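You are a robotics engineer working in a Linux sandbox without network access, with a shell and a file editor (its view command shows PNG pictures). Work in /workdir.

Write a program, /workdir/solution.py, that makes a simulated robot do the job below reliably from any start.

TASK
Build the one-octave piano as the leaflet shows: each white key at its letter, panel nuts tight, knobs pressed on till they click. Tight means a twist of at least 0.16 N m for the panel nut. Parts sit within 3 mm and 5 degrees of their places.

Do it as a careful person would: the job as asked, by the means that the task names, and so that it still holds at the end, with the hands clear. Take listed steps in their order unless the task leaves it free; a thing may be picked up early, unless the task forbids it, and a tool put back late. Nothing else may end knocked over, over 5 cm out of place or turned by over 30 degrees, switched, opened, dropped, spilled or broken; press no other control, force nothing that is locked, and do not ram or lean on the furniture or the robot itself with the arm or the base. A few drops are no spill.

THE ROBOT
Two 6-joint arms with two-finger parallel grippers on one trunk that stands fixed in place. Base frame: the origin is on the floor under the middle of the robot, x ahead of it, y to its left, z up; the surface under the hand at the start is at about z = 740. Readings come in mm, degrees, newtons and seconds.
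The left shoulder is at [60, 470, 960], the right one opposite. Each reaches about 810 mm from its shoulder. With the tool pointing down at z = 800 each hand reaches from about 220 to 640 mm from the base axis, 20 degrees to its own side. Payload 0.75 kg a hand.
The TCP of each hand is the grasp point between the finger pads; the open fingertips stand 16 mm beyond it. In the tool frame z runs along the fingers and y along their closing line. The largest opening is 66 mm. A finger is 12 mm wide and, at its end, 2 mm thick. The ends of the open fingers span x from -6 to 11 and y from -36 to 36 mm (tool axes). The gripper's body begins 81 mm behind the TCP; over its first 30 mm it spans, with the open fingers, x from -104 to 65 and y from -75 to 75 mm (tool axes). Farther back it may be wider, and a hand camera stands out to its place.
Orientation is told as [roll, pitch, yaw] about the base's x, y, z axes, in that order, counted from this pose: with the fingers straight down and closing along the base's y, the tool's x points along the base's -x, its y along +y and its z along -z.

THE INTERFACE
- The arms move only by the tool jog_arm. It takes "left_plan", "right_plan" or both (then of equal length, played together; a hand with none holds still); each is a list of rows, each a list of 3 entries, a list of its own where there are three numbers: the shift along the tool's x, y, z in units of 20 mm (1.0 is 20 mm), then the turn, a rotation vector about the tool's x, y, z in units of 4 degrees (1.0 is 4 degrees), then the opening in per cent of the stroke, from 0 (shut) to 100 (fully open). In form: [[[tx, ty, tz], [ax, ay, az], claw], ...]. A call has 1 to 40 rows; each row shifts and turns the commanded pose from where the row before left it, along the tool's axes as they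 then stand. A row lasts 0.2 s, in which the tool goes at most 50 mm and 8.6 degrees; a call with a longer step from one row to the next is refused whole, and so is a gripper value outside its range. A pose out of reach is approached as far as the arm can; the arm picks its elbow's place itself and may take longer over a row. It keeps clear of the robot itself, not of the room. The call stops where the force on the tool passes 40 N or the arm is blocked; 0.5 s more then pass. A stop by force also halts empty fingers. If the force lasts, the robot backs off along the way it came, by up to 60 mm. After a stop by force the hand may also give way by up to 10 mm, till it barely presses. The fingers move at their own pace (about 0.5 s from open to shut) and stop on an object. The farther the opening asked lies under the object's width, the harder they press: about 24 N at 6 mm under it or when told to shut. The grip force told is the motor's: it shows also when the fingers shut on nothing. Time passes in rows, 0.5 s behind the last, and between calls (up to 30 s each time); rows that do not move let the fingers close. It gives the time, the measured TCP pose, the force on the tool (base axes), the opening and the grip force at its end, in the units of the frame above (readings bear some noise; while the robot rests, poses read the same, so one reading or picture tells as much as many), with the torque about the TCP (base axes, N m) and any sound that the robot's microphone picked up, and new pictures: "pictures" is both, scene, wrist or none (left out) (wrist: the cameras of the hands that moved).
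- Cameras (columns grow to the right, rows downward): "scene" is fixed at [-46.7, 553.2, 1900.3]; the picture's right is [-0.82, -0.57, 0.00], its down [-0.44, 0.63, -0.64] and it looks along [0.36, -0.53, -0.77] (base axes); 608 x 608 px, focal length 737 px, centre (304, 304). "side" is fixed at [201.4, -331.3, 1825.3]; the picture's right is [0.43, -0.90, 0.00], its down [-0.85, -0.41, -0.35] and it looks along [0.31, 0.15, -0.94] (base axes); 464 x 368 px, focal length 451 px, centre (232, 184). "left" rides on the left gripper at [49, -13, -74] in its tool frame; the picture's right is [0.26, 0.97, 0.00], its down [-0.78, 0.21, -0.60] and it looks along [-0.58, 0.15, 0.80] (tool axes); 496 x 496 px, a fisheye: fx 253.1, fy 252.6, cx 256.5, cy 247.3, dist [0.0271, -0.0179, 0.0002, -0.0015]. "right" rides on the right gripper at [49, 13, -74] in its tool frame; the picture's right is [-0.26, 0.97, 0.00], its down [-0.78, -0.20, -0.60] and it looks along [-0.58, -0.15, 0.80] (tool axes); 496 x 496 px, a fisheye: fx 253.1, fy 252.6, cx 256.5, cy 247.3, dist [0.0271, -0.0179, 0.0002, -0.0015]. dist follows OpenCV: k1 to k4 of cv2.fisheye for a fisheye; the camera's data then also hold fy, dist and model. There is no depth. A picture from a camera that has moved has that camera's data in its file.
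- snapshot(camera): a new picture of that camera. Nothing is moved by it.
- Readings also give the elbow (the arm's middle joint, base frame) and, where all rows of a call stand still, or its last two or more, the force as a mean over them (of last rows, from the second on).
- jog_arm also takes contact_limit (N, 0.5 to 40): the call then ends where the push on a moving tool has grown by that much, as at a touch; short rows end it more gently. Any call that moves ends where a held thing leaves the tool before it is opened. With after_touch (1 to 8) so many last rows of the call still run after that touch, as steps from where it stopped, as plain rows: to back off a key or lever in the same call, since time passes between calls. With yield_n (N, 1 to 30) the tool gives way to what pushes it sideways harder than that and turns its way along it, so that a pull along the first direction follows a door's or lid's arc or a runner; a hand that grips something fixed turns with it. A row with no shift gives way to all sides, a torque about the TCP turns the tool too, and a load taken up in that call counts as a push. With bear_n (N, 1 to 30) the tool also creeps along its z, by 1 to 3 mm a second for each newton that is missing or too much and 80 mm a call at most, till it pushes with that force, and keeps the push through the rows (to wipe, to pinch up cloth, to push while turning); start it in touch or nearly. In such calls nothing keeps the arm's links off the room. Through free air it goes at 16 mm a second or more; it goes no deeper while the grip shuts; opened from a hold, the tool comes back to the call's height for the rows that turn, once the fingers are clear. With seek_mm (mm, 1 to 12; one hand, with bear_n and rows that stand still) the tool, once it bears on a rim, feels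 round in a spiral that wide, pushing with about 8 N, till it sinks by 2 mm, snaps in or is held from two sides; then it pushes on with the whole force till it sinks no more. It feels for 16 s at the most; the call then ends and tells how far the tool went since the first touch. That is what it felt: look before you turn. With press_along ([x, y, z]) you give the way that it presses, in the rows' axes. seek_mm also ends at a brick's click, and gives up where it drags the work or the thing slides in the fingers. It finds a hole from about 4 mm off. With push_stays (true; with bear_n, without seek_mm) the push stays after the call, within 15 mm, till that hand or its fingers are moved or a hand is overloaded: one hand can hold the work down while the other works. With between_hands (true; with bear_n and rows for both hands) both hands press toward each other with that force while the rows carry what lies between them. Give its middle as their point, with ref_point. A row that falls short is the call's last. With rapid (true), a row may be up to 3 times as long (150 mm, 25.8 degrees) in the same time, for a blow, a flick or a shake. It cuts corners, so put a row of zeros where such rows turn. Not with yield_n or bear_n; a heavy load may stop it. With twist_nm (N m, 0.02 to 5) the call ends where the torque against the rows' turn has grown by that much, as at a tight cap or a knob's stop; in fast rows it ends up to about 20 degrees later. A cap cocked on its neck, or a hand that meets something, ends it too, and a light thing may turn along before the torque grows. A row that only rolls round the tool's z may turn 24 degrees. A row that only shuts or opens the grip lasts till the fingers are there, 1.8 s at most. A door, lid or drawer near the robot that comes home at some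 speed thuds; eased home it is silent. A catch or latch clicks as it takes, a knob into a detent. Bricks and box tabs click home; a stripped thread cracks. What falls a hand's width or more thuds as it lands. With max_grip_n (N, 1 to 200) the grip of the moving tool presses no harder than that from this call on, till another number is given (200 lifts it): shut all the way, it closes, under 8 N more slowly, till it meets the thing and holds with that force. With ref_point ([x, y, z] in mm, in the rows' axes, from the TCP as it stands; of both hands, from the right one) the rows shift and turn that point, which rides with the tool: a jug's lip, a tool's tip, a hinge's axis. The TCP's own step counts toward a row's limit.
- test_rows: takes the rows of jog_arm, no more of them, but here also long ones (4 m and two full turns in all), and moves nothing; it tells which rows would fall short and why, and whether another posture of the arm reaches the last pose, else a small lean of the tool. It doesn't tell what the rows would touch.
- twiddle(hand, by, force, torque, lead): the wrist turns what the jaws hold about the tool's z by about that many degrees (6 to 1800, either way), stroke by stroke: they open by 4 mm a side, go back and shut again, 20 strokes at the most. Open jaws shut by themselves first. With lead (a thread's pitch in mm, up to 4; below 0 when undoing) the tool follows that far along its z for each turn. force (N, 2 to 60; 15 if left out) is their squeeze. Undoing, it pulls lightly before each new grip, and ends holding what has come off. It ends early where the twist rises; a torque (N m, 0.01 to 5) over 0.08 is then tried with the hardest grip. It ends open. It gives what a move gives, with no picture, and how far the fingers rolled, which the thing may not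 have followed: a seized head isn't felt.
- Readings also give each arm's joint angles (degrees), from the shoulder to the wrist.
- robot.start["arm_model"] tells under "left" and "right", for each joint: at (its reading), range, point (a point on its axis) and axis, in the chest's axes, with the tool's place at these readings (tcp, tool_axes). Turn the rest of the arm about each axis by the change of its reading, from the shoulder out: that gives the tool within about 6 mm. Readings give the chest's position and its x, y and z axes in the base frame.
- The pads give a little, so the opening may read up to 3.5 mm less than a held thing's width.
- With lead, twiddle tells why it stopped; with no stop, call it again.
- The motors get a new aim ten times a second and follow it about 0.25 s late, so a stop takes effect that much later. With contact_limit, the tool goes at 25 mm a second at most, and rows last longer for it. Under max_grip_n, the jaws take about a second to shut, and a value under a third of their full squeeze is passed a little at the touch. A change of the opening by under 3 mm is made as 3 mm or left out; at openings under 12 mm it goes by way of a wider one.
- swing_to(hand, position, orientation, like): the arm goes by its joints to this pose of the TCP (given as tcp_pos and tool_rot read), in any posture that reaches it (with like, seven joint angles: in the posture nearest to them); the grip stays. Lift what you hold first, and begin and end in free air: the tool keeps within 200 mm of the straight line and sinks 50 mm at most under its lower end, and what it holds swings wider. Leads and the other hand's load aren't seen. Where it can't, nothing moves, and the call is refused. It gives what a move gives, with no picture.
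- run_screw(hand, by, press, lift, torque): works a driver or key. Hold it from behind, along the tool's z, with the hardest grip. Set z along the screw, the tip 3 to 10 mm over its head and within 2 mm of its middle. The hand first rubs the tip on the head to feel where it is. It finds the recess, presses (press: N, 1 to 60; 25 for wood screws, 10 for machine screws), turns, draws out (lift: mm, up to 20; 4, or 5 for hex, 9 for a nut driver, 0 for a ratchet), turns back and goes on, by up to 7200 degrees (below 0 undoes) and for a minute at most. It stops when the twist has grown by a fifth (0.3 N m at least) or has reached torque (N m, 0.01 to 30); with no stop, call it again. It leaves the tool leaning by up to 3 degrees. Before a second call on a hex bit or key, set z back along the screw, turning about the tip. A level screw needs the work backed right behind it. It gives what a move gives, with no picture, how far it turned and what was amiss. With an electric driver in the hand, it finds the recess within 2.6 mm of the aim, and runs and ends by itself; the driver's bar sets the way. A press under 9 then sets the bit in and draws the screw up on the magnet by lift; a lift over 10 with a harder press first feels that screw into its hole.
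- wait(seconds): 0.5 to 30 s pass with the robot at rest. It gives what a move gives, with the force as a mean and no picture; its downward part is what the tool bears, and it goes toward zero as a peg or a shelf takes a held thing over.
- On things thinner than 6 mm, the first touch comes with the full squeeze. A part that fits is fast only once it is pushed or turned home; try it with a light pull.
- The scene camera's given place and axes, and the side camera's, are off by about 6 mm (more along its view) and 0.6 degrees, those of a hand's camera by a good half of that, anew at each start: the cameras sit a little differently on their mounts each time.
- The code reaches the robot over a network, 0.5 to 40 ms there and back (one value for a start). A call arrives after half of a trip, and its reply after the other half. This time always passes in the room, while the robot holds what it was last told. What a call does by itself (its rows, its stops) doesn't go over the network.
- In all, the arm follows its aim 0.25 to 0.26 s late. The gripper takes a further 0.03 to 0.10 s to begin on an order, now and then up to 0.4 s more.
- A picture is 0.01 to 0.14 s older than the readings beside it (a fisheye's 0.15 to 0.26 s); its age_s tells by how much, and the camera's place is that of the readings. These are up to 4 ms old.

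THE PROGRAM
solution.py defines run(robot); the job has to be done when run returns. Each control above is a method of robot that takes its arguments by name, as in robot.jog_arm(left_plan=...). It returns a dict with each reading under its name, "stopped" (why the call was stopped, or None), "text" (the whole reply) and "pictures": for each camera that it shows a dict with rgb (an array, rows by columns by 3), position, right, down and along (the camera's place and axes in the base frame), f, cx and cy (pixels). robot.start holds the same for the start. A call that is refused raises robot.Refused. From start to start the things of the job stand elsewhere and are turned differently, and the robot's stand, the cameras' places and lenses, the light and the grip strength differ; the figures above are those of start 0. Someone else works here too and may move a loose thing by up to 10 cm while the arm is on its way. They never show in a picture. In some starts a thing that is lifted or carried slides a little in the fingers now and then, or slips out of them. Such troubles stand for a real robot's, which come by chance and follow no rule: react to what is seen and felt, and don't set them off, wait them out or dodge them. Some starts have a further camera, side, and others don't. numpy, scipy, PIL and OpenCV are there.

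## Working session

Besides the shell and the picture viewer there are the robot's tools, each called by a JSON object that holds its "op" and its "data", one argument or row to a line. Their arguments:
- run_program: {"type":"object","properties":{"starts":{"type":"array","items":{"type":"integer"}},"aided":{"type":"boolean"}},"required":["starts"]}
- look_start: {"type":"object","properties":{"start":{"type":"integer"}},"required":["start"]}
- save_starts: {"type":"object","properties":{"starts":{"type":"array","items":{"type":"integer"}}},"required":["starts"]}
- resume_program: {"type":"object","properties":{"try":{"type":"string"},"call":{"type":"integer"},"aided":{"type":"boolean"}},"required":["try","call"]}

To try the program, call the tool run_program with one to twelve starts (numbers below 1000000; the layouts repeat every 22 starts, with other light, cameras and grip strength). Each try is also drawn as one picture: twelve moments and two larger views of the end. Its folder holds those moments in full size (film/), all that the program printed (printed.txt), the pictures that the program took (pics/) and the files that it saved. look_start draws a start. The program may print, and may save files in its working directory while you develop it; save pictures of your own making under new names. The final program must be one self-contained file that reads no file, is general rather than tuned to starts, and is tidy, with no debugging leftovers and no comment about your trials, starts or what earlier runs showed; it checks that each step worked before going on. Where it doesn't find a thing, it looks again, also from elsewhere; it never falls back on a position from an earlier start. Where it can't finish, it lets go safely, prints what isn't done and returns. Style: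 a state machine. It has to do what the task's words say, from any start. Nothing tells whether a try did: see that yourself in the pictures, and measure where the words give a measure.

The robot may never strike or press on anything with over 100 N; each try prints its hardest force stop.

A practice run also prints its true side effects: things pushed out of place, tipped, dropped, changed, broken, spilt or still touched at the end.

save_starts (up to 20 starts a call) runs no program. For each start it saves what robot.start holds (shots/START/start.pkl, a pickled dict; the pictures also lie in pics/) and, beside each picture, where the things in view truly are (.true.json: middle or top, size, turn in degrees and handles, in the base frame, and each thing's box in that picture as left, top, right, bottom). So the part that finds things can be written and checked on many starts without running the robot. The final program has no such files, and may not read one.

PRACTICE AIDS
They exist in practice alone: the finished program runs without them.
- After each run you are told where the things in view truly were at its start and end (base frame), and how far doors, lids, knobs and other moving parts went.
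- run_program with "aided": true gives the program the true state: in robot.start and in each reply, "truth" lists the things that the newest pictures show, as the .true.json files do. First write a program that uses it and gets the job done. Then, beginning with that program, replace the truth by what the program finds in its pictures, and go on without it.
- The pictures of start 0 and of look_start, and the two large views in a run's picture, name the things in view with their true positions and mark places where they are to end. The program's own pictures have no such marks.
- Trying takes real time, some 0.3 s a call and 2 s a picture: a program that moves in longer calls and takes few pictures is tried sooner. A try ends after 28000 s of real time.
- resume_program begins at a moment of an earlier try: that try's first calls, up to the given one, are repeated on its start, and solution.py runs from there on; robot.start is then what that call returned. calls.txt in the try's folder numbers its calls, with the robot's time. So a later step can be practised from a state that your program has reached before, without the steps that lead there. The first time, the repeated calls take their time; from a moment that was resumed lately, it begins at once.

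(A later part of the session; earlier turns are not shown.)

```bash
cd /workdir; wc -l lib/*.py src/*.py tools/*; cat lib/00_head.py lib/10_shapes.py lib/15_kit.py
```

```text
    89 lib/00_head.py
   130 lib/10_shapes.py
   118 lib/15_kit.py
   305 lib/20_vision.py
    34 lib/30_arm_model.py
   350 lib/40_world.py
   152 lib/50_arm.py
   272 lib/60_plan.py
   262 lib/70_job.py
    49 src/base.py
    93 src/dev.py
    23 src/e1.py
    46 src/e10.py
    22 src/e2.py
    54 src/e3.py
    57 src/e4.py
    44 src/e5.py
    15 src/e6.py
    37 src/e7.py
    36 src/e8.py
    24 src/e9.py
    22 src/kin.py
    14 src/s1.py
   282 src/vis.py
    16 src/x_k.py
     2 src/x_nut.py
     2 src/x_panel.py
    12 src/x_side.py
    32 src/x_tw.py
     7 tools/a1.py
    35 tools/ba.py
    32 tools/ba0.py
    35 tools/ba1.py
    71 tools/ba2.py
     5 tools/build.sh
    18 tools/c1.py
     7 tools/c2.py
    11 tools/c3.py
    12 tools/c4.py
    20 tools/c5.py
    29 tools/chk_fk.py
     7 tools/crop.py
    20 tools/det.py
     6 tools/dj.py
    29 tools/dl.py
   124 tools/dv.py
     9 tools/fric.py
    16 tools/k1.py
    11 tools/k2.py
    34 tools/k3.py
    14 tools/k4.py
    15 tools/k5.py
    25 tools/k6.py
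    30 tools/lay.py
    25 tools/m1.py
    20 tools/m2.py
    65 tools/mock.py
    44 tools/models.py
    14 tools/montage.py
    11 tools/ortho.py
    36 tools/p1.py
    10 tools/p2.py
    10 tools/plot.py
    12 tools/q1.py
     9 tools/q2.py
    26 tools/q3.py
     5 tools/q4.py
    17 tools/q5.py
    19 tools/s1.py
    33 tools/s2.py
    19 tools/s3.py
    36 tools/s4.py
    18 tools/s5.py
    19 tools/s6.py
     8 tools/t1.py
     8 tools/t2.py
     9 tools/v.py
    20 tools/w1.py
  3709 total
"""Build the one-octave piano with two soft arms, steered by the hand cameras.

The program knows the shapes of the kit.  It finds them in the pictures of the hands, keeps
their poses and the errors of the arms in one Kalman filter, and closes every grasp and every
fit by looking again.  Lengths are mm and angles degrees; poses are 4 x 4 matrices.
"""
import enum
import functools
import itertools
import math
from collections import Counter, namedtuple

import cv2
import numpy as np
from numpy.lib.stride_tricks import sliding_window_view
from scipy.linalg import block_diag
from scipy.ndimage import gaussian_filter1d, uniform_filter1d
from scipy.optimize import least_squares, linear_sum_assignment
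from scipy.spatial.transform import Rotation

TABLE_Z = 740.0


# ---------------------------------------------------------------- poses

def frame(R=None, p=(0, 0, 0)):
    T = np.eye(4)
    if R is not None:
        T[:3, :3] = R
    T[:3, 3] = p
    return T


def shift(x=0.0, y=0.0, z=0.0):
    return frame(None, (x, y, z))


def turn(axis, angle):
    c, s = math.cos(math.radians(angle)), math.sin(math.radians(angle))
    i, j = (axis + 1) % 3, (axis + 2) % 3
    T = np.eye(4)
    T[i, i], T[i, j], T[j, i], T[j, j] = c, -s, s, c
    return T


def inv(T):
    return frame(T[:3, :3].T, -T[:3, :3].T @ T[:3, 3])


def apply(T, X):
    return np.asarray(X) @ T[:3, :3].T + T[:3, 3]


def twist(v):
    """The pose of a shift and a rotation vector."""
    return frame(cv2.Rodrigues(np.radians(np.array(v[3:], float)))[0], v[:3])


def untwist(T):
    return np.concatenate([T[:3, 3], Rotation.from_matrix(T[:3, :3]).as_rotvec(degrees=True)])


def adjoint(T):
    """Turns a small twist of the frame T into the same motion of the frame that T is given in."""
    R, A = T[:3, :3], np.zeros((6, 6))
    A[:3, :3] = A[3:, 3:] = R
    A[:3, 3:] = np.radians(np.cross(T[:3, 3], R.T).T)
    return A


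def on_table(x, y, yaw, z=0.0):
    return shift(x, y, TABLE_Z + z) @ turn(2, yaw)


def yaw_of(T):
    return math.degrees(math.atan2(T[1, 0], T[0, 0]))


def tilt_of(T):
    return math.degrees(math.acos(np.clip(T[2, 2], -1, 1)))


def norm(v, axis=-1):
    return np.linalg.norm(v, axis=axis)


DOWN = turn(1, 180)


# ---------------------------------------------------------------- shapes

PAINT = dict(table=(120, 124, 124), ivory=(205, 202, 188), ink=(45, 45, 48), black=(34, 34, 36), lead=(85, 90, 102),
             wood=(150, 102, 58), navy=(52, 62, 88), felt=(110, 38, 38), pot=(30, 85, 55), steel=(150, 155, 165),
             shaft=(95, 95, 105), white=(195, 195, 190), pcb=(45, 120, 68), rubber=(140, 140, 140), hole=(22, 24, 28),
             socket=(60, 58, 48), brass=(150, 118, 35), red=(170, 45, 42), yellow=(190, 155, 35), green=(40, 135, 72))
FACE_SHADE = (0.58, 0.58, 0.58, 0.58, 0.3, 1.0)
SHADOW_TRUST = 0.25


class Shape:
    """A solid of boxes and upright posts, with painted strokes on its top faces."""

    def __init__(self, boxes=(), posts=(), strokes=(), pitch=2.5):
        self.boxes = np.array([b[:6] for b in boxes], np.float32).reshape(-1, 3, 2)
        self.posts = np.array([p[:5] for p in posts], np.float32).reshape(-1, 5)
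        self.strokes = [(np.array(s[0], np.float32), s[1], s[2]) for s in strokes]
        self.faces = np.array([np.multiply(PAINT[s[-1]], k) for s in (*boxes, *posts, *strokes) for k in FACE_SHADE])
        corners = [self.boxes[:, :, 0], self.boxes[:, :, 1]]
        for sign, z in ((-1, 3), (1, 4)):
            corners.append(np.c_[self.posts[:, :2] + sign * self.posts[:, 2:3], self.posts[:, z]])
        self.lo, self.hi = np.vstack(corners).min(0), np.vstack(corners).max(0)
        self.middle, self.radius = (self.lo + self.hi) / 2, float(norm(self.hi - self.lo)) / 2
        self.round, self.edges = not boxes, self.sample_edges(pitch)

    def sample_edges(self, pitch):
        """Rows of point, tangent, the normals of the two faces, post radius (outlines only) and trust."""
        out, axes = [], np.eye(3)

        def add(P, t, n1, n2, radius=0, trust=1):
            out.append(np.hstack([P] + [np.broadcast_to(v, (len(P), len(np.atleast_1d(v).T))) for v in (t, n1, n2, radius, trust)]))

        def spread(length):
            n = max(1, int(round(length / pitch)))
            return ((np.arange(n) + 0.5) / n)[:, None]

        for box in self.boxes:
            flat = box[2, 1] - box[2, 0] < 0.2
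            for a, b, c in ((0, 1, 2), (1, 0, 2), (2, 0, 1)):
                for sb, sc in ((0, 0), (0, 1), (1, 0), (1, 1)):
                    if not (flat and (a == 2 or sc == 0)):
                        start = axes[a] * box[a, 0] + axes[b] * box[b, sb] + axes[c] * box[c, sc]
                        span = box[a, 1] - box[a, 0]
                        add(start + spread(span) * span * axes[a], axes[a], axes[b] * (2 * sb - 1), axes[c] * (2 * sc - 1),
                            trust=SHADOW_TRUST if c == 2 and sc == 0 else 1)
        for x, y, r, z0, z1 in self.posts:
            a = 2 * np.pi * spread(max(8 * pitch, 4 * np.pi * r))
            out_dir, round_dir = np.c_[np.cos(a), np.sin(a), 0 * a], np.c_[-np.sin(a), np.cos(a), 0 * a]
            add([x, y, z1] + r * out_dir, round_dir, out_dir, axes[2])
            if z1 - z0 > 0.2:
                add([x, y, z0] + r * out_dir, round_dir, out_dir, out_dir, trust=SHADOW_TRUST)
                for side in (-r, r):
                    add([x, y, z0] + spread(2 * (z1 - z0)) * (z1 - z0) * axes[2], axes[2], 0 * axes[2], 0 * axes[2], side)
        for lines, _, z in self.strokes:
            for x0, y0, x1, y1 in lines:
                d = np.array([x1 - x0, y1 - y0, 0])
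                add([x0, y0, z] + spread(1.5 * np.linalg.norm(d)) * d, d / np.linalg.norm(d), axes[2], axes[2])
        return np.vstack(out)

    def outline(self, eye):
        """Edge points, tangents and trust of the edges that may show from this eye point."""
        E = self.edges
        P, view = E[:, :3].copy(), eye - E[:, :3]
        rim = E[:, 12] != 0
        level = np.maximum(np.hypot(view[rim, 0], view[rim, 1]), 1e-6)[:, None]
        lean = np.clip(np.abs(E[rim, 12:13]) / level, 0, 1)
        toward = view[rim, :2] / level
        P[rim, :2] += E[rim, 12:13] * np.sqrt(1 - lean ** 2) * toward[:, ::-1] * (-1, 1) + np.abs(E[rim, 12:13]) * lean * toward
        keep = np.flatnonzero(rim | ((view * E[:, 6:9]).sum(1) > 0) | ((view * E[:, 9:12]).sum(1) > 0))
        return P[keep], E[keep, 3:6], E[keep, 13]

    def cast(self, eye, rays):
        """Distance to the first hit of each ray and the face that it hits (6 numbers a solid, top last)."""
        n, eye = len(rays), eye.astype(np.float32)
        far, face = np.full(n, np.inf, np.float32), np.zeros(n, int)
        D = np.where(np.abs(rays) < 1e-7, 1e-7, rays).astype(np.float32).T.copy()
        step = 1 / D

        def slab(lo, hi, step):
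            a, b = (lo - eye)[:, None] * step, (hi - eye)[:, None] * step
            near = np.minimum(a, b)
            enter = near.max(0)
            return near, enter, (enter < np.maximum(a, b).min(0)) & (enter > 0)

        a, b = (self.lo - eye)[:, None] * step, (self.hi - eye)[:, None] * step
        sel = np.flatnonzero(np.maximum(np.minimum(a, b).max(0), 0) < np.maximum(a, b).min(0))
        if not len(sel):
            return far, face
        D, step = D[:, sel], step[:, sel]
        t, f = far[sel], face[sel]
        for i, box in enumerate(self.boxes):
            near, enter, hit = slab(box[:, 0], box[:, 1], step)
            k = np.flatnonzero(hit & (enter < t))
            axis = near[:, k].argmax(0)
            t[k], f[k] = enter[k], 6 * i + 2 * axis + (D[axis, k] < 0)
        level = D[0] ** 2 + D[1] ** 2
        for i, (x, y, r, z0, z1) in enumerate(self.posts, len(self.boxes)):
            ex, ey = x - eye[0], y - eye[1]
            room = r * r * level - (ex * D[1] - ey * D[0]) ** 2
            k = np.flatnonzero(room > 0)
            mid, half = (ex * D[0, k] + ey * D[1, k]) / level[k], np.sqrt(room[k]) / level[k]
            a, b = (z0 - eye[2]) * step[2, k], (z1 - eye[2]) * step[2, k]
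            cap = np.minimum(a, b)
            enter = np.maximum(mid - half, cap)
            hit = (enter < np.minimum(mid + half, np.maximum(a, b))) & (enter > 0) & (enter < t[k])
            t[k[hit]], f[k[hit]] = enter[hit], 6 * i + 5 * (cap >= mid - half)[hit]
        if self.strokes:
            X = eye[:, None] + D * np.minimum(t, 1e4)
            for i, (lines, width, z) in enumerate(self.strokes, len(self.boxes) + len(self.posts)):
                lo, hi = lines.reshape(-1, 2).min(0) - width, lines.reshape(-1, 2).max(0) + width
                k = np.flatnonzero((np.abs(X[2] - z) < 0.05) & (X[0] > lo[0]) & (X[0] < hi[0]) & (X[1] > lo[1]) & (X[1] < hi[1]))
                f[k[stroke_distance(X[:2, k].T, lines) < width / 2]] = 6 * i + 5
        far[sel], face[sel] = t, f
        return far, face

    def distance(self, X):
        """How far each point lies from the solid; below 0 inside."""
        X = X[:, None]
        box = np.maximum(self.boxes[:, :, 0] - X, X - self.boxes[:, :, 1])
        x, y, r, z0, z1 = self.posts.T
        post = np.stack([np.hypot(X[..., 0] - x, X[..., 1] - y) - r, np.maximum(z0 - X[..., 2], X[..., 2] - z1)], -1)
        return np.hstack([norm(np.maximum(d, 0)) + np.minimum(d.max(2), 0) for d in (box, post)]).min(1)


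def stroke_distance(X, lines):
    d, rel = lines[:, 2:] - lines[:, :2], X[:, None] - lines[:, :2]
    u = np.clip((rel * d).sum(2) / (d * d).sum(1), 0, 1)
    return np.linalg.norm(rel - u[..., None] * d, axis=2).min(1, initial=1e9)


# ---------------------------------------------------------------- the kit
# Every part has its origin in the middle of its underside, x toward the high notes and y toward the rear.

def arc(x, y, a, b, start, stop, n):
    return [(x + a * math.cos(t), y + b * math.sin(t)) for t in np.radians(np.linspace(start, stop, n + 1))]


def segments(paths, x=0.0, y=0.0, scale=1.0):
    return [(x + scale * a[0], y + scale * a[1], x + scale * b[0], y + scale * b[1])
            for path in paths for a, b in zip(path, path[1:])]


GLYPHS = dict(C=[arc(0.2, 0, 5.1, 5.7, 35, 325, 10)],
              D=[[(-4.6, 5.7), (-4.6, -5.7), *arc(-0.5, 0, 5.6, 5.7, -90, 90, 6), (-4.6, 5.7)]],
              E=[[(5.2, 5.7), (-4.4, 5.7), (-4.4, -5.7), (5.2, -5.7)], [(-4.4, 0), (3.9, 0)]],
              F=[[(5, 5.7), (-3.4, 5.7), (-3.4, -5.7)], [(-3.4, -0.7), (4.8, -0.7)]],
              G=[[*arc(0.1, 0, 5.3, 5.7, 38, 315, 10), (5, -3.6), (5, -0.6), (0.8, -0.6)]],
              A=[[(-5.1, -5.8), (-0.7, 5.7), (0.7, 5.7), (5.1, -5.8)], [(-3.5, -2.3), (3.5, -2.3)]],
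              B=[[(-4.7, 5.7), (-4.7, -5.7), *arc(1.7, -2.7, 3.3, 3, -90, 90, 4), (-4.7, 0.3)],
                 [*arc(1.4, 3, 3, 2.7, -90, 90, 4), (-4.7, 5.7)]])
LETTERS = 'CDEFGABC'
LETTER_X = 23.6 * (np.arange(8) - 3.5)
PIN_X = np.r_[-94.4 + 14.16 * (np.arange(5) + 0.5), -23.6 + 94.4 / 7 * (np.arange(7) + 0.5), 77.88]
WHITE_PINS, BLACK_PINS = (0, 2, 4, 5, 7, 9, 11, 12), (1, 3, 6, 8, 10)
SHAFT_X = dict(red=-50.1, yellow=0.0, green=50.1)
FLOOR_Z, RAIL_Z, DECK_Z, POST_Z = 12.0, 21.5, 47.0, 66.0
KEY_HEIGHT, PANEL_HEIGHT = 12.5, 8.0
SHAFT_Y, STUD_X, STUD_Y, KEY_Z = 67.9, 107.0, 52.0, 20.35
KEY_PINS = ((45.3, 34.0), (-5.7, 28.5))


def case_shape():
    boxes = [(-118, 118, -82, 82, 3, FLOOR_Z, 'navy'), (-97, 97, -82, -77.8, FLOOR_Z, 18.1, 'navy'),
             (-97, 97, 76, 82, FLOOR_Z, DECK_Z, 'navy'), (-97, 97, 37.8, 52.9, FLOOR_Z, RAIL_Z, 'felt')]
    posts = []
    for side, x in ((-1, (-118, -97)), (1, (97, 118))):
        boxes += [(*x, -82, 21.8, FLOOR_Z, 27.9, 'wood'), (*x, 21.8, 82, FLOOR_Z, DECK_Z, 'wood')]
        posts += [(side * STUD_X, STUD_Y, 2.5, DECK_Z, POST_Z, 'steel'), (side * 70, -44.3, 2.4, FLOOR_Z, 18.2, 'white')]
    for x in SHAFT_X.values():
        boxes.append((x - 6.4, x + 6.4, SHAFT_Y - 6.4, SHAFT_Y + 6.4, FLOOR_Z, 41, 'pot'))
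        posts.append((x, SHAFT_Y, 2.95, 41, POST_Z, 'shaft'))
    letters = [(segments(GLYPHS[c], x, -62.2, 0.975), 2.8, FLOOR_Z, 'white') for c, x in zip(LETTERS, LETTER_X)]
    return Shape(boxes, posts, letters)


def white_shape(i):
    x, h = PIN_X[WHITE_PINS[i]] - LETTER_X[i], KEY_HEIGHT
    half = 6.5 if i < 3 else 6.3
    body = [(-11.3, 11.3, -64, -24.9, 0, h, 'ivory'), (x - half, x + half, -24.9, 64, 0, h, 'ivory')]
    if i == 7:
        body = [(-11.3, 11.3, -64, 64, 0, h, 'ivory')]
    return Shape(body + [(x - 5.3, x + 5.3, 38.8, 51.8, h, 24.6, 'lead'), (x - 2.5, x + 2.5, 54.3, 59.3, h, h + 0.02, 'socket')],
                 [], [(segments(GLYPHS[LETTERS[i]], 0, -51, 0.93), 1.7, h, 'ink')])


def black_shape():
    return Shape([(-5.85, 5.85, -44, 44, 0, KEY_HEIGHT, 'black'), (-4.75, 4.75, -43.4, 7, KEY_HEIGHT, 23, 'black'),
                  (-5.3, 5.3, 18.4, 31.4, KEY_HEIGHT, 24.6, 'lead')])


def board_shape():
    return Shape([(-94, 94, -19.5, 19.5, 0, 1.5, 'pcb'), (-92.5, 92.5, 2.7, 15.1, 1.5, 9.5, 'rubber')],
                 [(x, -11.4, 2.85, 1.5, 1.52, 'table') for x in (-70, 70)])


def panel_shape():
    h = PANEL_HEIGHT
    holes = [(x, -1, 3.5, h, h + 0.02, 'hole') for x in (-STUD_X, STUD_X)]
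    holes += [(x, 15, 3.75, h, h + 0.02, 'hole') for x in SHAFT_X.values()]
    rings = [(segments([arc(x, 15, 11.25, 11.25, 0, 360, 20)]), 2.5, h, paint) for paint, x in SHAFT_X.items()]
    return Shape([(-118, 118, -29, 29, 0, h, 'navy')], holes, rings)


def nut_shape():
    return Shape([], [(0, 0, 11.4, 2.9, 13.35, 'brass'), (0, 0, 3.3, 13.35, 13.37, 'socket'), (0, 0, 6, 0, 2.9, 'brass')], pitch=2)


def knob_shape(paint):
    return Shape([], [(0, 0, 9.35, 0, 14.6, paint), (0, 0, 8.1, 14.6, 16.6, paint)], pitch=2)


class Part:
    """A piece of the kit, its seat in the case, and its sockets: each with how high above the seat it meets its pin."""

    def __init__(self, name, kind, shape, seat=None, sockets=()):
        self.name, self.kind, self.shape, self.seat = name, kind, shape, seat
        self.sockets, self.meets = np.reshape(sockets, (-1, 3)) * (1, 1, 0), np.reshape(sockets, (-1, 3))[:, 2]


def key(name, kind, shape, x, y, pin_x):
    return Part(name, kind, shape, shift(x, y, KEY_Z), [(pin_x - x, pin_y - y, top - KEY_Z) for pin_y, top in KEY_PINS])


def cap(name, kind, shape, x, y):
    return Part(name, kind, shape, shift(x, y, DECK_Z + PANEL_HEIGHT), [(0, 0, POST_Z - DECK_Z - PANEL_HEIGHT)])


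WHITE_NAMES = ('key C', 'key D', 'key E', 'key F', 'key G', 'key A', 'key B', 'wide key C')
CASE = Part('case', 'case', case_shape())
BOARD = Part('contact board', 'board', board_shape(), shift(0, -32.9, 10.8), [(x, -11.4, 7.4) for x in (-70, 70)])
WHITES = [key(name, 'white', white_shape(i), LETTER_X[i], -11.5, PIN_X[WHITE_PINS[i]]) for i, name in enumerate(WHITE_NAMES)]
BLACKS = [key(f'black key {n}', 'black', black_shape(), PIN_X[i], 8.5, PIN_X[i]) for n, i in enumerate(BLACK_PINS, 1)]
PANEL = Part('top panel', 'panel', panel_shape(), shift(0, 53, DECK_Z), [(x, -1, POST_Z - DECK_Z) for x in (-STUD_X, STUD_X)])
NUTS = [cap(f'{name} nut', 'nut', nut_shape(), x, STUD_Y) for name, x in (('left', -STUD_X), ('right', STUD_X))]
KNOBS = [cap(f'{paint} knob', paint, knob_shape(paint), x, SHAFT_Y) for paint, x in SHAFT_X.items()]
LEAFLET = [BOARD, *WHITES, *BLACKS, PANEL, *NUTS, *KNOBS]
BATTEN_HEIGHT = 14.0
BATTENS = Shape([(x - 6, x + 6, -25, 25, -BATTEN_HEIGHT, 0, 'wood') for x in (-75, 75)] + [(-69, 69, -8, 8, -BATTEN_HEIGHT, -9, 'wood')])
PINS = Shape([], [(x, y, 1.7, FLOOR_Z, top, 'steel') for x in PIN_X for y, top in KEY_PINS])
WALL = Shape([(-500, 500, -200, 0, 0, 500, 'white')], pitch=500)
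LEAFLET_STAND = Shape([(0.45 * z, 250, -270, 270, z, z + 40, 'white') for z in range(40, 280, 40)], pitch=500)


def tail_x(part):
    """How far the tail of a white key lies beside its middle."""
    return part.shape.boxes[-1, 0].mean() if part.kind == 'white' else 0.0
```

```bash
cd /workdir; cat lib/70_job.py; cat lib/50_arm.py
```

```text
# ---------------------------------------------------------------- the job

State = enum.Enum('State', 'SURVEY CHOOSE FIND PULL PICK SET_DOWN FIT SCREW PRESS CHECK RECOVER FINISH')
PARK = dict(left=shift(300, 400, 950) @ DOWN, right=shift(330, -400, 950) @ DOWN)
VIEWPOINTS = dict(right=((380, -170), (490, -200), (540, -340), (560, -480), (370, -480), (290, -340), (280, -150)),
                  left=((380, 70), (490, 110), (590, 210), (450, 250), (310, 230), (280, 60)))
FINGERTIPS = TIP + [(-25, 0, 0), (25, 0, 0)]


class Job:
    """The state machine.  Each state is a method that does one step, checks it and names the next state."""

    def __init__(self, robot):
        self.world = World({side: inverse(side, Arm.reading(robot.start, side)) for side in SHOULDER})
        self.arms = {side: Arm(robot, self.world, side) for side in SHOULDER}
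        self.planner = Planner(self.world)
        self.todo, self.state = list(LEAFLET), State.SURVEY
        self.arm = self.thing = self.leg = self.tug = self.seat = None
        self.count = Counter()

    def step(self):
        try:
            self.state = getattr(self, self.state.name.lower())()
        except Trouble as trouble:
            print(f'{self.todo[0].name}: {trouble}')
            self.state = State.RECOVER

    # ---- helpers

    @property
    def held(self):
        return self.thing if self.thing is not None and self.arm is not None and self.thing.parent is self.arm.hand else None

    def spent(self, what, limit):
        """Count one more attempt for the present part; True if that is one too many."""
        self.count[self.todo[0], what] += 1
        return self.count[self.todo[0], what] > limit

    def use(self, side):
        """Take this arm into use, with the other one out of its way."""
        if self.arm is not None and self.arm.side != side:
            self.travel(PARK[self.arm.side])
        self.arm = self.arms[side]
        return self.arm

    def travel(self, goal, picture=False):
        arm = self.arm
        way = self.planner.way(arm.side, goal, arm.opening if self.held is None else arm.gap, self.held)
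        if not arm.aim_known or arm.rows_sent > 150:
            arm.move(way[0], step=10, free=False)
            arm.regain_aim()
        arm.move(*way, picture=picture)

    def look(self, focus=None):
        view = self.arm.view()
        view.hide_hand(self.arm.hand.mount, self.arm.gap)
        if self.held:
            self.world.loosen(self.held, (0.3, 0.1, 0.3, 0.1, 0.6, 0.1), inv(self.held.local) @ shift(*TIP))
        return self.world.look(self.arm.hand, view, focus)

    def viewpoint(self, side, place, yaw, height):
        return self.planner.within_reach(side, shift(*place, TABLE_Z + height) @ turn(2, yaw) @ DOWN)

    def come_down(self, thing, grip, opening):
        """Look at a thing from above and put the open fingers round it; False if it is not as planned."""
        arm, planned, part = self.arm, thing.pose, thing.part
        arm.opening = Arm.FULL_GAP
        self.travel(self.planner.hover(arm.side, planned @ grip.tool, arm.opening), picture=True)
        self.look(thing)
        if not thing.found or thing.part is not part or norm(apply(thing.pose, skin(part.shape)) - apply(planned, skin(part.shape))).max() > 12:
            return False
        goal, arm.opening = thing.pose @ grip.tool, opening
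        above = arm.rocked(raised(goal, 25), -3)
        arm.move(frame(above[:3, :3], (*above[:2, 3], arm.pose[2, 3] - 4)), above, step=8)
        for notches, height in ((-2, 15), (-1, 6), (0, 0)):
            arm.step_to(arm.rocked(raised(goal, height), notches))
        if norm(arm.miss(goal, FINGERTIPS)).max() > 3:
            raise Trouble(f'the fingers did not get down round the {part.name}')
        return True

    def shut(self, grip):
        self.arm.set_opening(0)
        if not grip.width - 4.5 < self.arm.gap < grip.span + 2.5:
            raise Trouble(f'the fingers shut to {self.arm.gap:.1f} mm')

    def let_go(self, parent, play):
        """Open the fingers a little and leave the held part where it is."""
        thing = self.held
        self.world.attach(thing, parent)
        self.arm.set_opening(self.leg.grip.width + play)
        self.arm.move(raised(self.arm.pose, 14), step=4, free=False)

    # ---- states

    def survey(self):
        """Look over the table with both hands, learning where each camera sits."""
        for arm in self.arms.values():
            arm.regain_aim()
        self.arms['left'].move(PARK['left'])
        for side, places in VIEWPOINTS.items():
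            arm, shots = self.use(side), []
            before = self.world.save()
            for place in places:
                arm.move(self.viewpoint(side, place, 0, 190), step=30, picture=True)
                shots.append((arm.hand.q, arm.view()))
            self.world.restore(before)
            arm.hand.mount = calibrate_mount([view for _, view in shots], inv(forward(side, shots[0][0])) @ shots[0][1].told, arm.gap)
            cameras = []
            for q, view in shots:
                self.world.moved(arm.hand, q)
                view.hide_hand(arm.hand.mount, arm.gap)
                self.world.look(arm.hand, view)
                cameras.append((view, arm.hand.camera))
            if side == 'right':
                self.world.find_wall(cameras[2:])
        return State.FIND

    def find(self):
        """Look from other places for whatever is missing."""
        for yaw, height in ((-60, 150), (60, 170), (0, 130)):
            for side in sorted(VIEWPOINTS, key=lambda s: s != self.arm.side):
                for place in VIEWPOINTS[side]:
                    if all(t.found for t in self.world.things):
                        self.world.note_fixtures()
                        return State.CHOOSE
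                    self.use(side).opening = Arm.FULL_GAP
                    self.travel(self.viewpoint(side, place, yaw, height), picture=True)
                    self.look()
        return State.FINISH

    def choose(self):
        """Decide what the next part needs: a search, a nearer case or a pick."""
        if not self.todo or self.spent('choice', 20):
            return State.FINISH
        part, world = self.todo[0], self.world
        self.thing = world.thing(part)
        if not (world.case.found and self.thing.found):
            return State.FIND
        stretch = self.planner.stretch(world.case.pose[None], self.todo if part is PANEL else [part])[0]
        if stretch > EASY_REACH + (50 if part is BOARD else 12) and self.thing.parent is None and not self.spent('pull', 6):
            self.tug = self.planner.pull(self.todo)
            if self.tug:
                return State.PULL
        self.leg = self.planner.leg(self.thing)
        return State.PICK if self.leg else State.FINISH

    def pull(self):
        """Draw the case toward the right arm by one of its walls."""
        arm, case = self.use('right'), self.world.case
        grip, opening, poses = self.tug
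        planned = case.pose
        if not self.come_down(case, grip, opening):
            return State.CHOOSE
        self.shut(grip)
        start, tip = case.pose, apply(arm.pose, TIP)
        arm.move(*[start @ inv(planned) @ T @ grip.tool for T in poses[:12]], step=7, free=False)
        arm.follow([frame((start @ inv(planned) @ poses[:12][-1] @ grip.tool)[:3, :3], arm.pose[:3, 3])], free=False)
        moved = (apply(arm.pose, TIP) - tip) * (1, 1, 0)
        arm.set_opening(opening)
        self.world.put(case, self.planner.slide(start, apply(grip.tool, TIP)[:2], yaw_of(frame(np.outer(moved, (1, 0, 0)))), norm(moved) / 28)[-1],
                       (5, 5, 0.05, 0.02, 0.02, 3))
        arm.move(raised(arm.pose, 20), step=6, free=False)
        arm.opening = Arm.FULL_GAP
        self.travel(self.viewpoint('right', case.pose[:2, 3] - (30, 20), 0, 130), picture=True)
        self.look(case)
        return State.CHOOSE

    def pick(self):
        """Take the part."""
        arm, thing, grip = self.use(self.leg.side), self.thing, self.leg.grip
        if not self.come_down(thing, grip, self.leg.opening):
            return State.CHOOSE
        self.shut(grip)
        askew = grip.span != grip.width
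        seen = untwist(inv(arm.pose @ shift(*TIP)) @ thing.pose @ grip.tool @ shift(*TIP)) * (1, 0, 1, 0, 1, 0)
        self.world.put(thing, arm.pose @ shift(*TIP) @ twist(seen) @ shift(*-TIP) @ inv(grip.held), np.zeros(6), arm.hand)
        self.world.loosen(thing, np.multiply((1, 0.4, 1, 1, 1.5, 1), 4 if askew else 1), grip.held @ shift(*TIP))
        arm.move(raised(arm.pose, 10), step=4, free=False)
        return State.FIT if self.leg.spot is None else State.SET_DOWN

    def set_down(self):
        """Lay the held part on a free spot of the table."""
        arm, thing, spot = self.arm, self.thing, self.leg.spot
        self.travel(raised(spot, 32) @ inv(thing.local), picture=True)
        self.look(thing)
        for notches, height in ((-2.5, 20), (-1.5, 11), (-0.5, 4), (0, -0.5)):
            arm.step_to(arm.rocked(raised(spot, height) @ inv(thing.local), notches), free=height > 0)
        self.let_go(None, 9)
        self.world.put(thing, on_table(*thing.pose[:2, 3], yaw_of(thing.pose)), (1.5, 1.5, 0.05, 0.02, 0.02, 1.5))
        return State.CHOOSE

    def over_seat(self, height):
        """The tool's pose that has the held part at this height over its seat."""
        thing, meet = self.thing, self.thing.part.meets.max()
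        return self.arm.rocked(self.world.case.pose @ raised(self.seat, height) @ inv(thing.local), min(0, (meet - height) / 5),
                               apply(thing.local, thing.part.sockets.mean(0)))

    def socket_heights(self):
        """How high above its seat each socket of the part is."""
        return apply(inv(self.world.case.pose @ self.thing.part.seat) @ self.thing.pose, self.thing.part.sockets)[:, 2]

    def ease_down(self, start, end):
        """Lower the held part in small steps and look; True if its sockets have come along."""
        heights = np.linspace(start, end, int((start - end) / 1.6) + 2)[1:]
        for height in heights:
            self.arm.follow([self.over_seat(height)], picture=height == heights[-1], free=False)
            self.trace(height)
        self.look(self.thing)
        self.trace('sockets', self.socket_heights())
        return (self.socket_heights() < np.maximum(self.thing.part.meets - 2, end + 2)).all()

    def fit(self):
        """Line the held part up over its pins by sight and lower it onto them."""
        arm, thing = self.arm, self.thing
        part, meet = thing.part, thing.part.meets.max()
        cost, self.seat, drop = self.planner.fitting(thing, self.leg.grip)
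        self.travel(self.over_seat(meet + 18), picture=True)
        self.look(thing)
        for attempt in range(4):
            for height in (12, 7, 2, -2):
                arm.step_to(self.over_seat(meet + height), picture=height == 7, free=height > 0)
                self.trace(meet + height)
                if height == 7:
                    self.look(thing)
            cost, _, drop = self.planner.fitting(thing, self.leg.grip)
            if thing.shape.round:
                return State.SCREW if part.kind == 'nut' else State.PRESS
            if self.ease_down(meet - 2, meet - 5) and self.ease_down(meet - 5, min(drop, meet - 6)):
                self.let_go(self.world.case, RELEASE)
                return State.CHECK
            arm.move(self.over_seat(meet + 17), step=4, picture=True, free=False)
            self.look(thing)
        raise Trouble('it does not go onto its pins')

    def trace(self, *a):
        pass

    def check(self):
        """See that the part sits in its seat."""
        arm, thing, case = self.arm, self.thing, self.world.case
        self.world.put(thing, case.pose @ thing.part.seat, (1.2, 1.2, 2, 2, 2, 1.5), case)
        above = self.planner.hover('right', thing.pose @ self.leg.grip.held, Arm.FULL_GAP)
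        arm.move(raised(arm.pose, 10), step=8)
        arm.opening = Arm.FULL_GAP
        arm.move(above, picture=True)
        self.look(thing)
        self.trace('seated', untwist(inv(thing.part.seat) @ thing.local))
        self.todo.pop(0)
        return State.CHOOSE

    def recover(self):
        return State.FINISH

    def finish(self):
        if self.todo:
            print('Not done:', ', '.join(part.name for part in self.todo))


def run(robot):
    job = Job(robot)
    while job.state:
        job.step()
# ---------------------------------------------------------------- moving an arm

TIP = np.array([3.7, 0.0, 16.0])


class Trouble(Exception):
    """A step did not work."""


def line(side, start, end, step):
    """Poses on the straight way between two tool poses, turning the way round that the wrist can."""
    D = Rotation.from_matrix(end[:3, :3] @ start[:3, :3].T)
    change = inverse(side, end) - inverse(side, start)
    spin = math.degrees(2 * math.atan2(*D.as_quat()[2:]))
    spin += 360 * round((change[0] - change[5] - spin) / 360)
    swing = untwist(turn(2, -spin) @ frame(D.as_matrix()))
    n = int(max(norm(end[:3, 3] - start[:3, 3]) / step, math.hypot(spin, norm(swing)) / min(5.0, step / 3))) + 1
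    return [frame((turn(2, u * spin) @ twist(u * swing) @ start)[:3, :3], start[:3, 3] + u * (end[:3, 3] - start[:3, 3]))
            for u in np.arange(1, n + 1) / n]


def angles_of(T):
    return Rotation.from_matrix((T @ DOWN)[:3, :3]).as_euler('xyz', degrees=True)


def pose_from(position, angles):
    return frame(Rotation.from_euler('xyz', angles, degrees=True).as_matrix(), position) @ DOWN


def on_grid(T):
    """A pose as coarse as the robot keeps its command."""
    return pose_from(T[:3, 3].round(1), angles_of(T).round(2))


class Arm:
    """Drives one soft arm to true poses.  It aims beyond each joint's sag and friction, and learns both."""
    FULL_GAP = 66.0
    ROCK = np.array([0.6, 0.7, 0.0])

    def __init__(self, robot, world, side):
        self.robot, self.world, self.side, self.hand = robot, world, side, world.hands[side]
        self.sag = np.array([0.0, -1.0, -0.42, 0.0, 0.0, 0.0])
        self.friction = np.array([0.15, 0.72, 0.4, 0.1, 0.1, 0.1])
        self.opening, self.reply, self.doubt = self.FULL_GAP, robot.start, 1.0
        self.aim, self.aim_known, self.rows_sent = self.reading(robot.start, side), False, 0

    @staticmethod
    def reading(reply, side):
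        return pose_from(reply[side + '_tcp_pos'], reply[side + '_tool_rot'])

    @property
    def pose(self):
        return self.hand.pose

    @property
    def gap(self):
        return self.reply[self.side + '_finger_gap']

    def call(self, control, **arguments):
        self.reply = getattr(self.robot, control)(**arguments)
        self.world.moved(self.hand, inverse(self.side, self.reading(self.reply, self.side)))
        return self.reply

    def lose_aim(self):
        """After a call that steered by itself, the commanded pose can only be guessed."""
        self.aim, self.aim_known = on_grid(forward(self.side, self.hand.q + self.sag)), False

    def regain_aim(self):
        """Command a pose outright, where the hand stands; this also clears what rounding has added up."""
        self.aim, self.aim_known, self.rows_sent = on_grid(forward(self.side, self.hand.q + self.sag)), True, 0
        self.call('swing_to', hand=self.side, position=self.aim[:3, 3].tolist(), orientation=angles_of(self.aim).tolist(),
                  like=list(self.reply[self.side + '_joint angles']))

    def row(self, step=np.zeros(6)):
        step = np.r_[step[:3].round(1), step[3:].round(2)]
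        self.aim, self.rows_sent = on_grid(self.aim @ twist(step)), self.rows_sent + step.any()
        return [(step[:3] / 20).tolist(), (step[3:] / 4).tolist(), 100 * float(min(self.opening / self.FULL_GAP, 1))]

    def send(self, aims, rest, picture=False, **options):
        """Play commanded poses as rows, and some rows of rest; True if they all ran."""
        rows = []
        for aim in aims:
            step = untwist(inv(self.aim) @ aim)
            for left in range(int(max(norm(step[:3]) / 48, norm(step[3:]) / 8.3)) + 1, 0, -1):
                rows.append(self.row(untwist(inv(self.aim) @ aim) / left))
        return self.play(rows + [self.row()] * rest, picture, **options)

    def play(self, rows, picture=False, **options):
        while rows:
            batch, rows = rows[:40], rows[40:]
            self.call('jog_arm', **{self.side + '_plan': batch}, pictures='wrist' if picture and not rows else 'none', **options)
            if self.reply['stopped']:
                self.lose_aim()
                return False
        return True

    def roll_to(self, angle, pace, sink=0.0, picture=False, **options):
        """Turn the last joint alone, by so many degrees a row, sinking by so many mm a turn; True if it got there."""
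        by = angle - self.hand.q[5]
        n = int(abs(by) / pace) + 1
        rows = [self.row(np.array([0, 0, sink / 360, 0, 0, 1]) * by / n) for _ in range(n)]
        return self.play(rows + [self.row()] * picture, picture, **options)

    def follow(self, poses, picture=False, free=True):
        """Lead the tool through true poses.  In free air, where it comes to rest teaches sag and friction."""
        q = np.vstack([self.hand.q, self.hand.readings_for(np.array(poses))])
        way = np.clip((q[1:] - q[np.maximum(np.arange(len(poses)) - 1, 0)]) / 0.04, -1, 1)
        aims = [forward(self.side, v) for v in q[1:] + self.sag + way * self.friction]
        if not self.send(aims, 2 if picture else 1, picture):
            raise Trouble(f'the {self.side} arm was stopped ({self.reply["stopped"]})')
        self.doubt = min(self.doubt + 0.15 + np.abs(q[-1] - q[0])[:3].sum() / 20, 1.5)
        if free:
            steady = np.abs(q[-1] - q[max(len(q) - 3, 0)])[:3].min() > 0.1 and len(poses) < 4
            gain = self.doubt / (self.doubt + 1) if steady else 0.25
            short = gain * np.clip(q[-1] - self.hand.q, -0.6, 0.6) * (np.abs(way[-1]) > 0.9)
            self.doubt *= 1 - gain * steady
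            self.sag += 0.7 * short
            self.friction = np.clip(self.friction + 0.3 * short * way[-1], (0.05, 0.4, 0.2, 0.03, 0.03, 0.03), (0.3, 1.3, 0.7, 0.2, 0.2, 0.2))

    def move(self, *goals, step=20.0, picture=False, free=True):
        """Go straight from goal to goal, slowing down before the last."""
        poses = [self.pose]
        for goal in goals:
            poses += line(self.side, poses[-1], goal, step)
        last = untwist(inv(poses[-1]) @ poses[-2])
        if norm(last[:3]) > 5 or norm(last[3:]) > 1.5:
            poses[-1:-1] = [poses[-1] @ twist(u * last) for u in (0.35, 0.08)]
        self.follow(poses[1:], picture, free)

    def rocked(self, pose, notches, point=TIP):
        """A pose tipped about a point of the tool.  One notch more at each step keeps every joint turning, so that none sticks."""
        pivot = apply(pose, point)
        return shift(*pivot) @ twist(np.r_[0, 0, 0, turn(2, self.hand.q[0])[:3, :3] @ self.ROCK * notches]) @ shift(*-pivot) @ pose

    def step_to(self, goal, picture=False, free=True):
        """A short, exact move."""
        self.follow([self.pose @ twist(0.55 * untwist(inv(self.pose) @ goal)), goal], picture, free)

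    def miss(self, goal, points=TIP):
        """How far these points of the tool lie from where the goal has them."""
        return apply(self.pose, points) - apply(goal, points)

    def set_opening(self, opening, picture=False):
        self.opening = opening
        self.send([], 6, picture)

    def view(self):
        """The newest picture of this hand."""
        pictures = self.reply['pictures'] if self.side in self.reply['pictures'] else self.robot.snapshot(camera=self.side)['pictures']
        return View(pictures[self.side])
```

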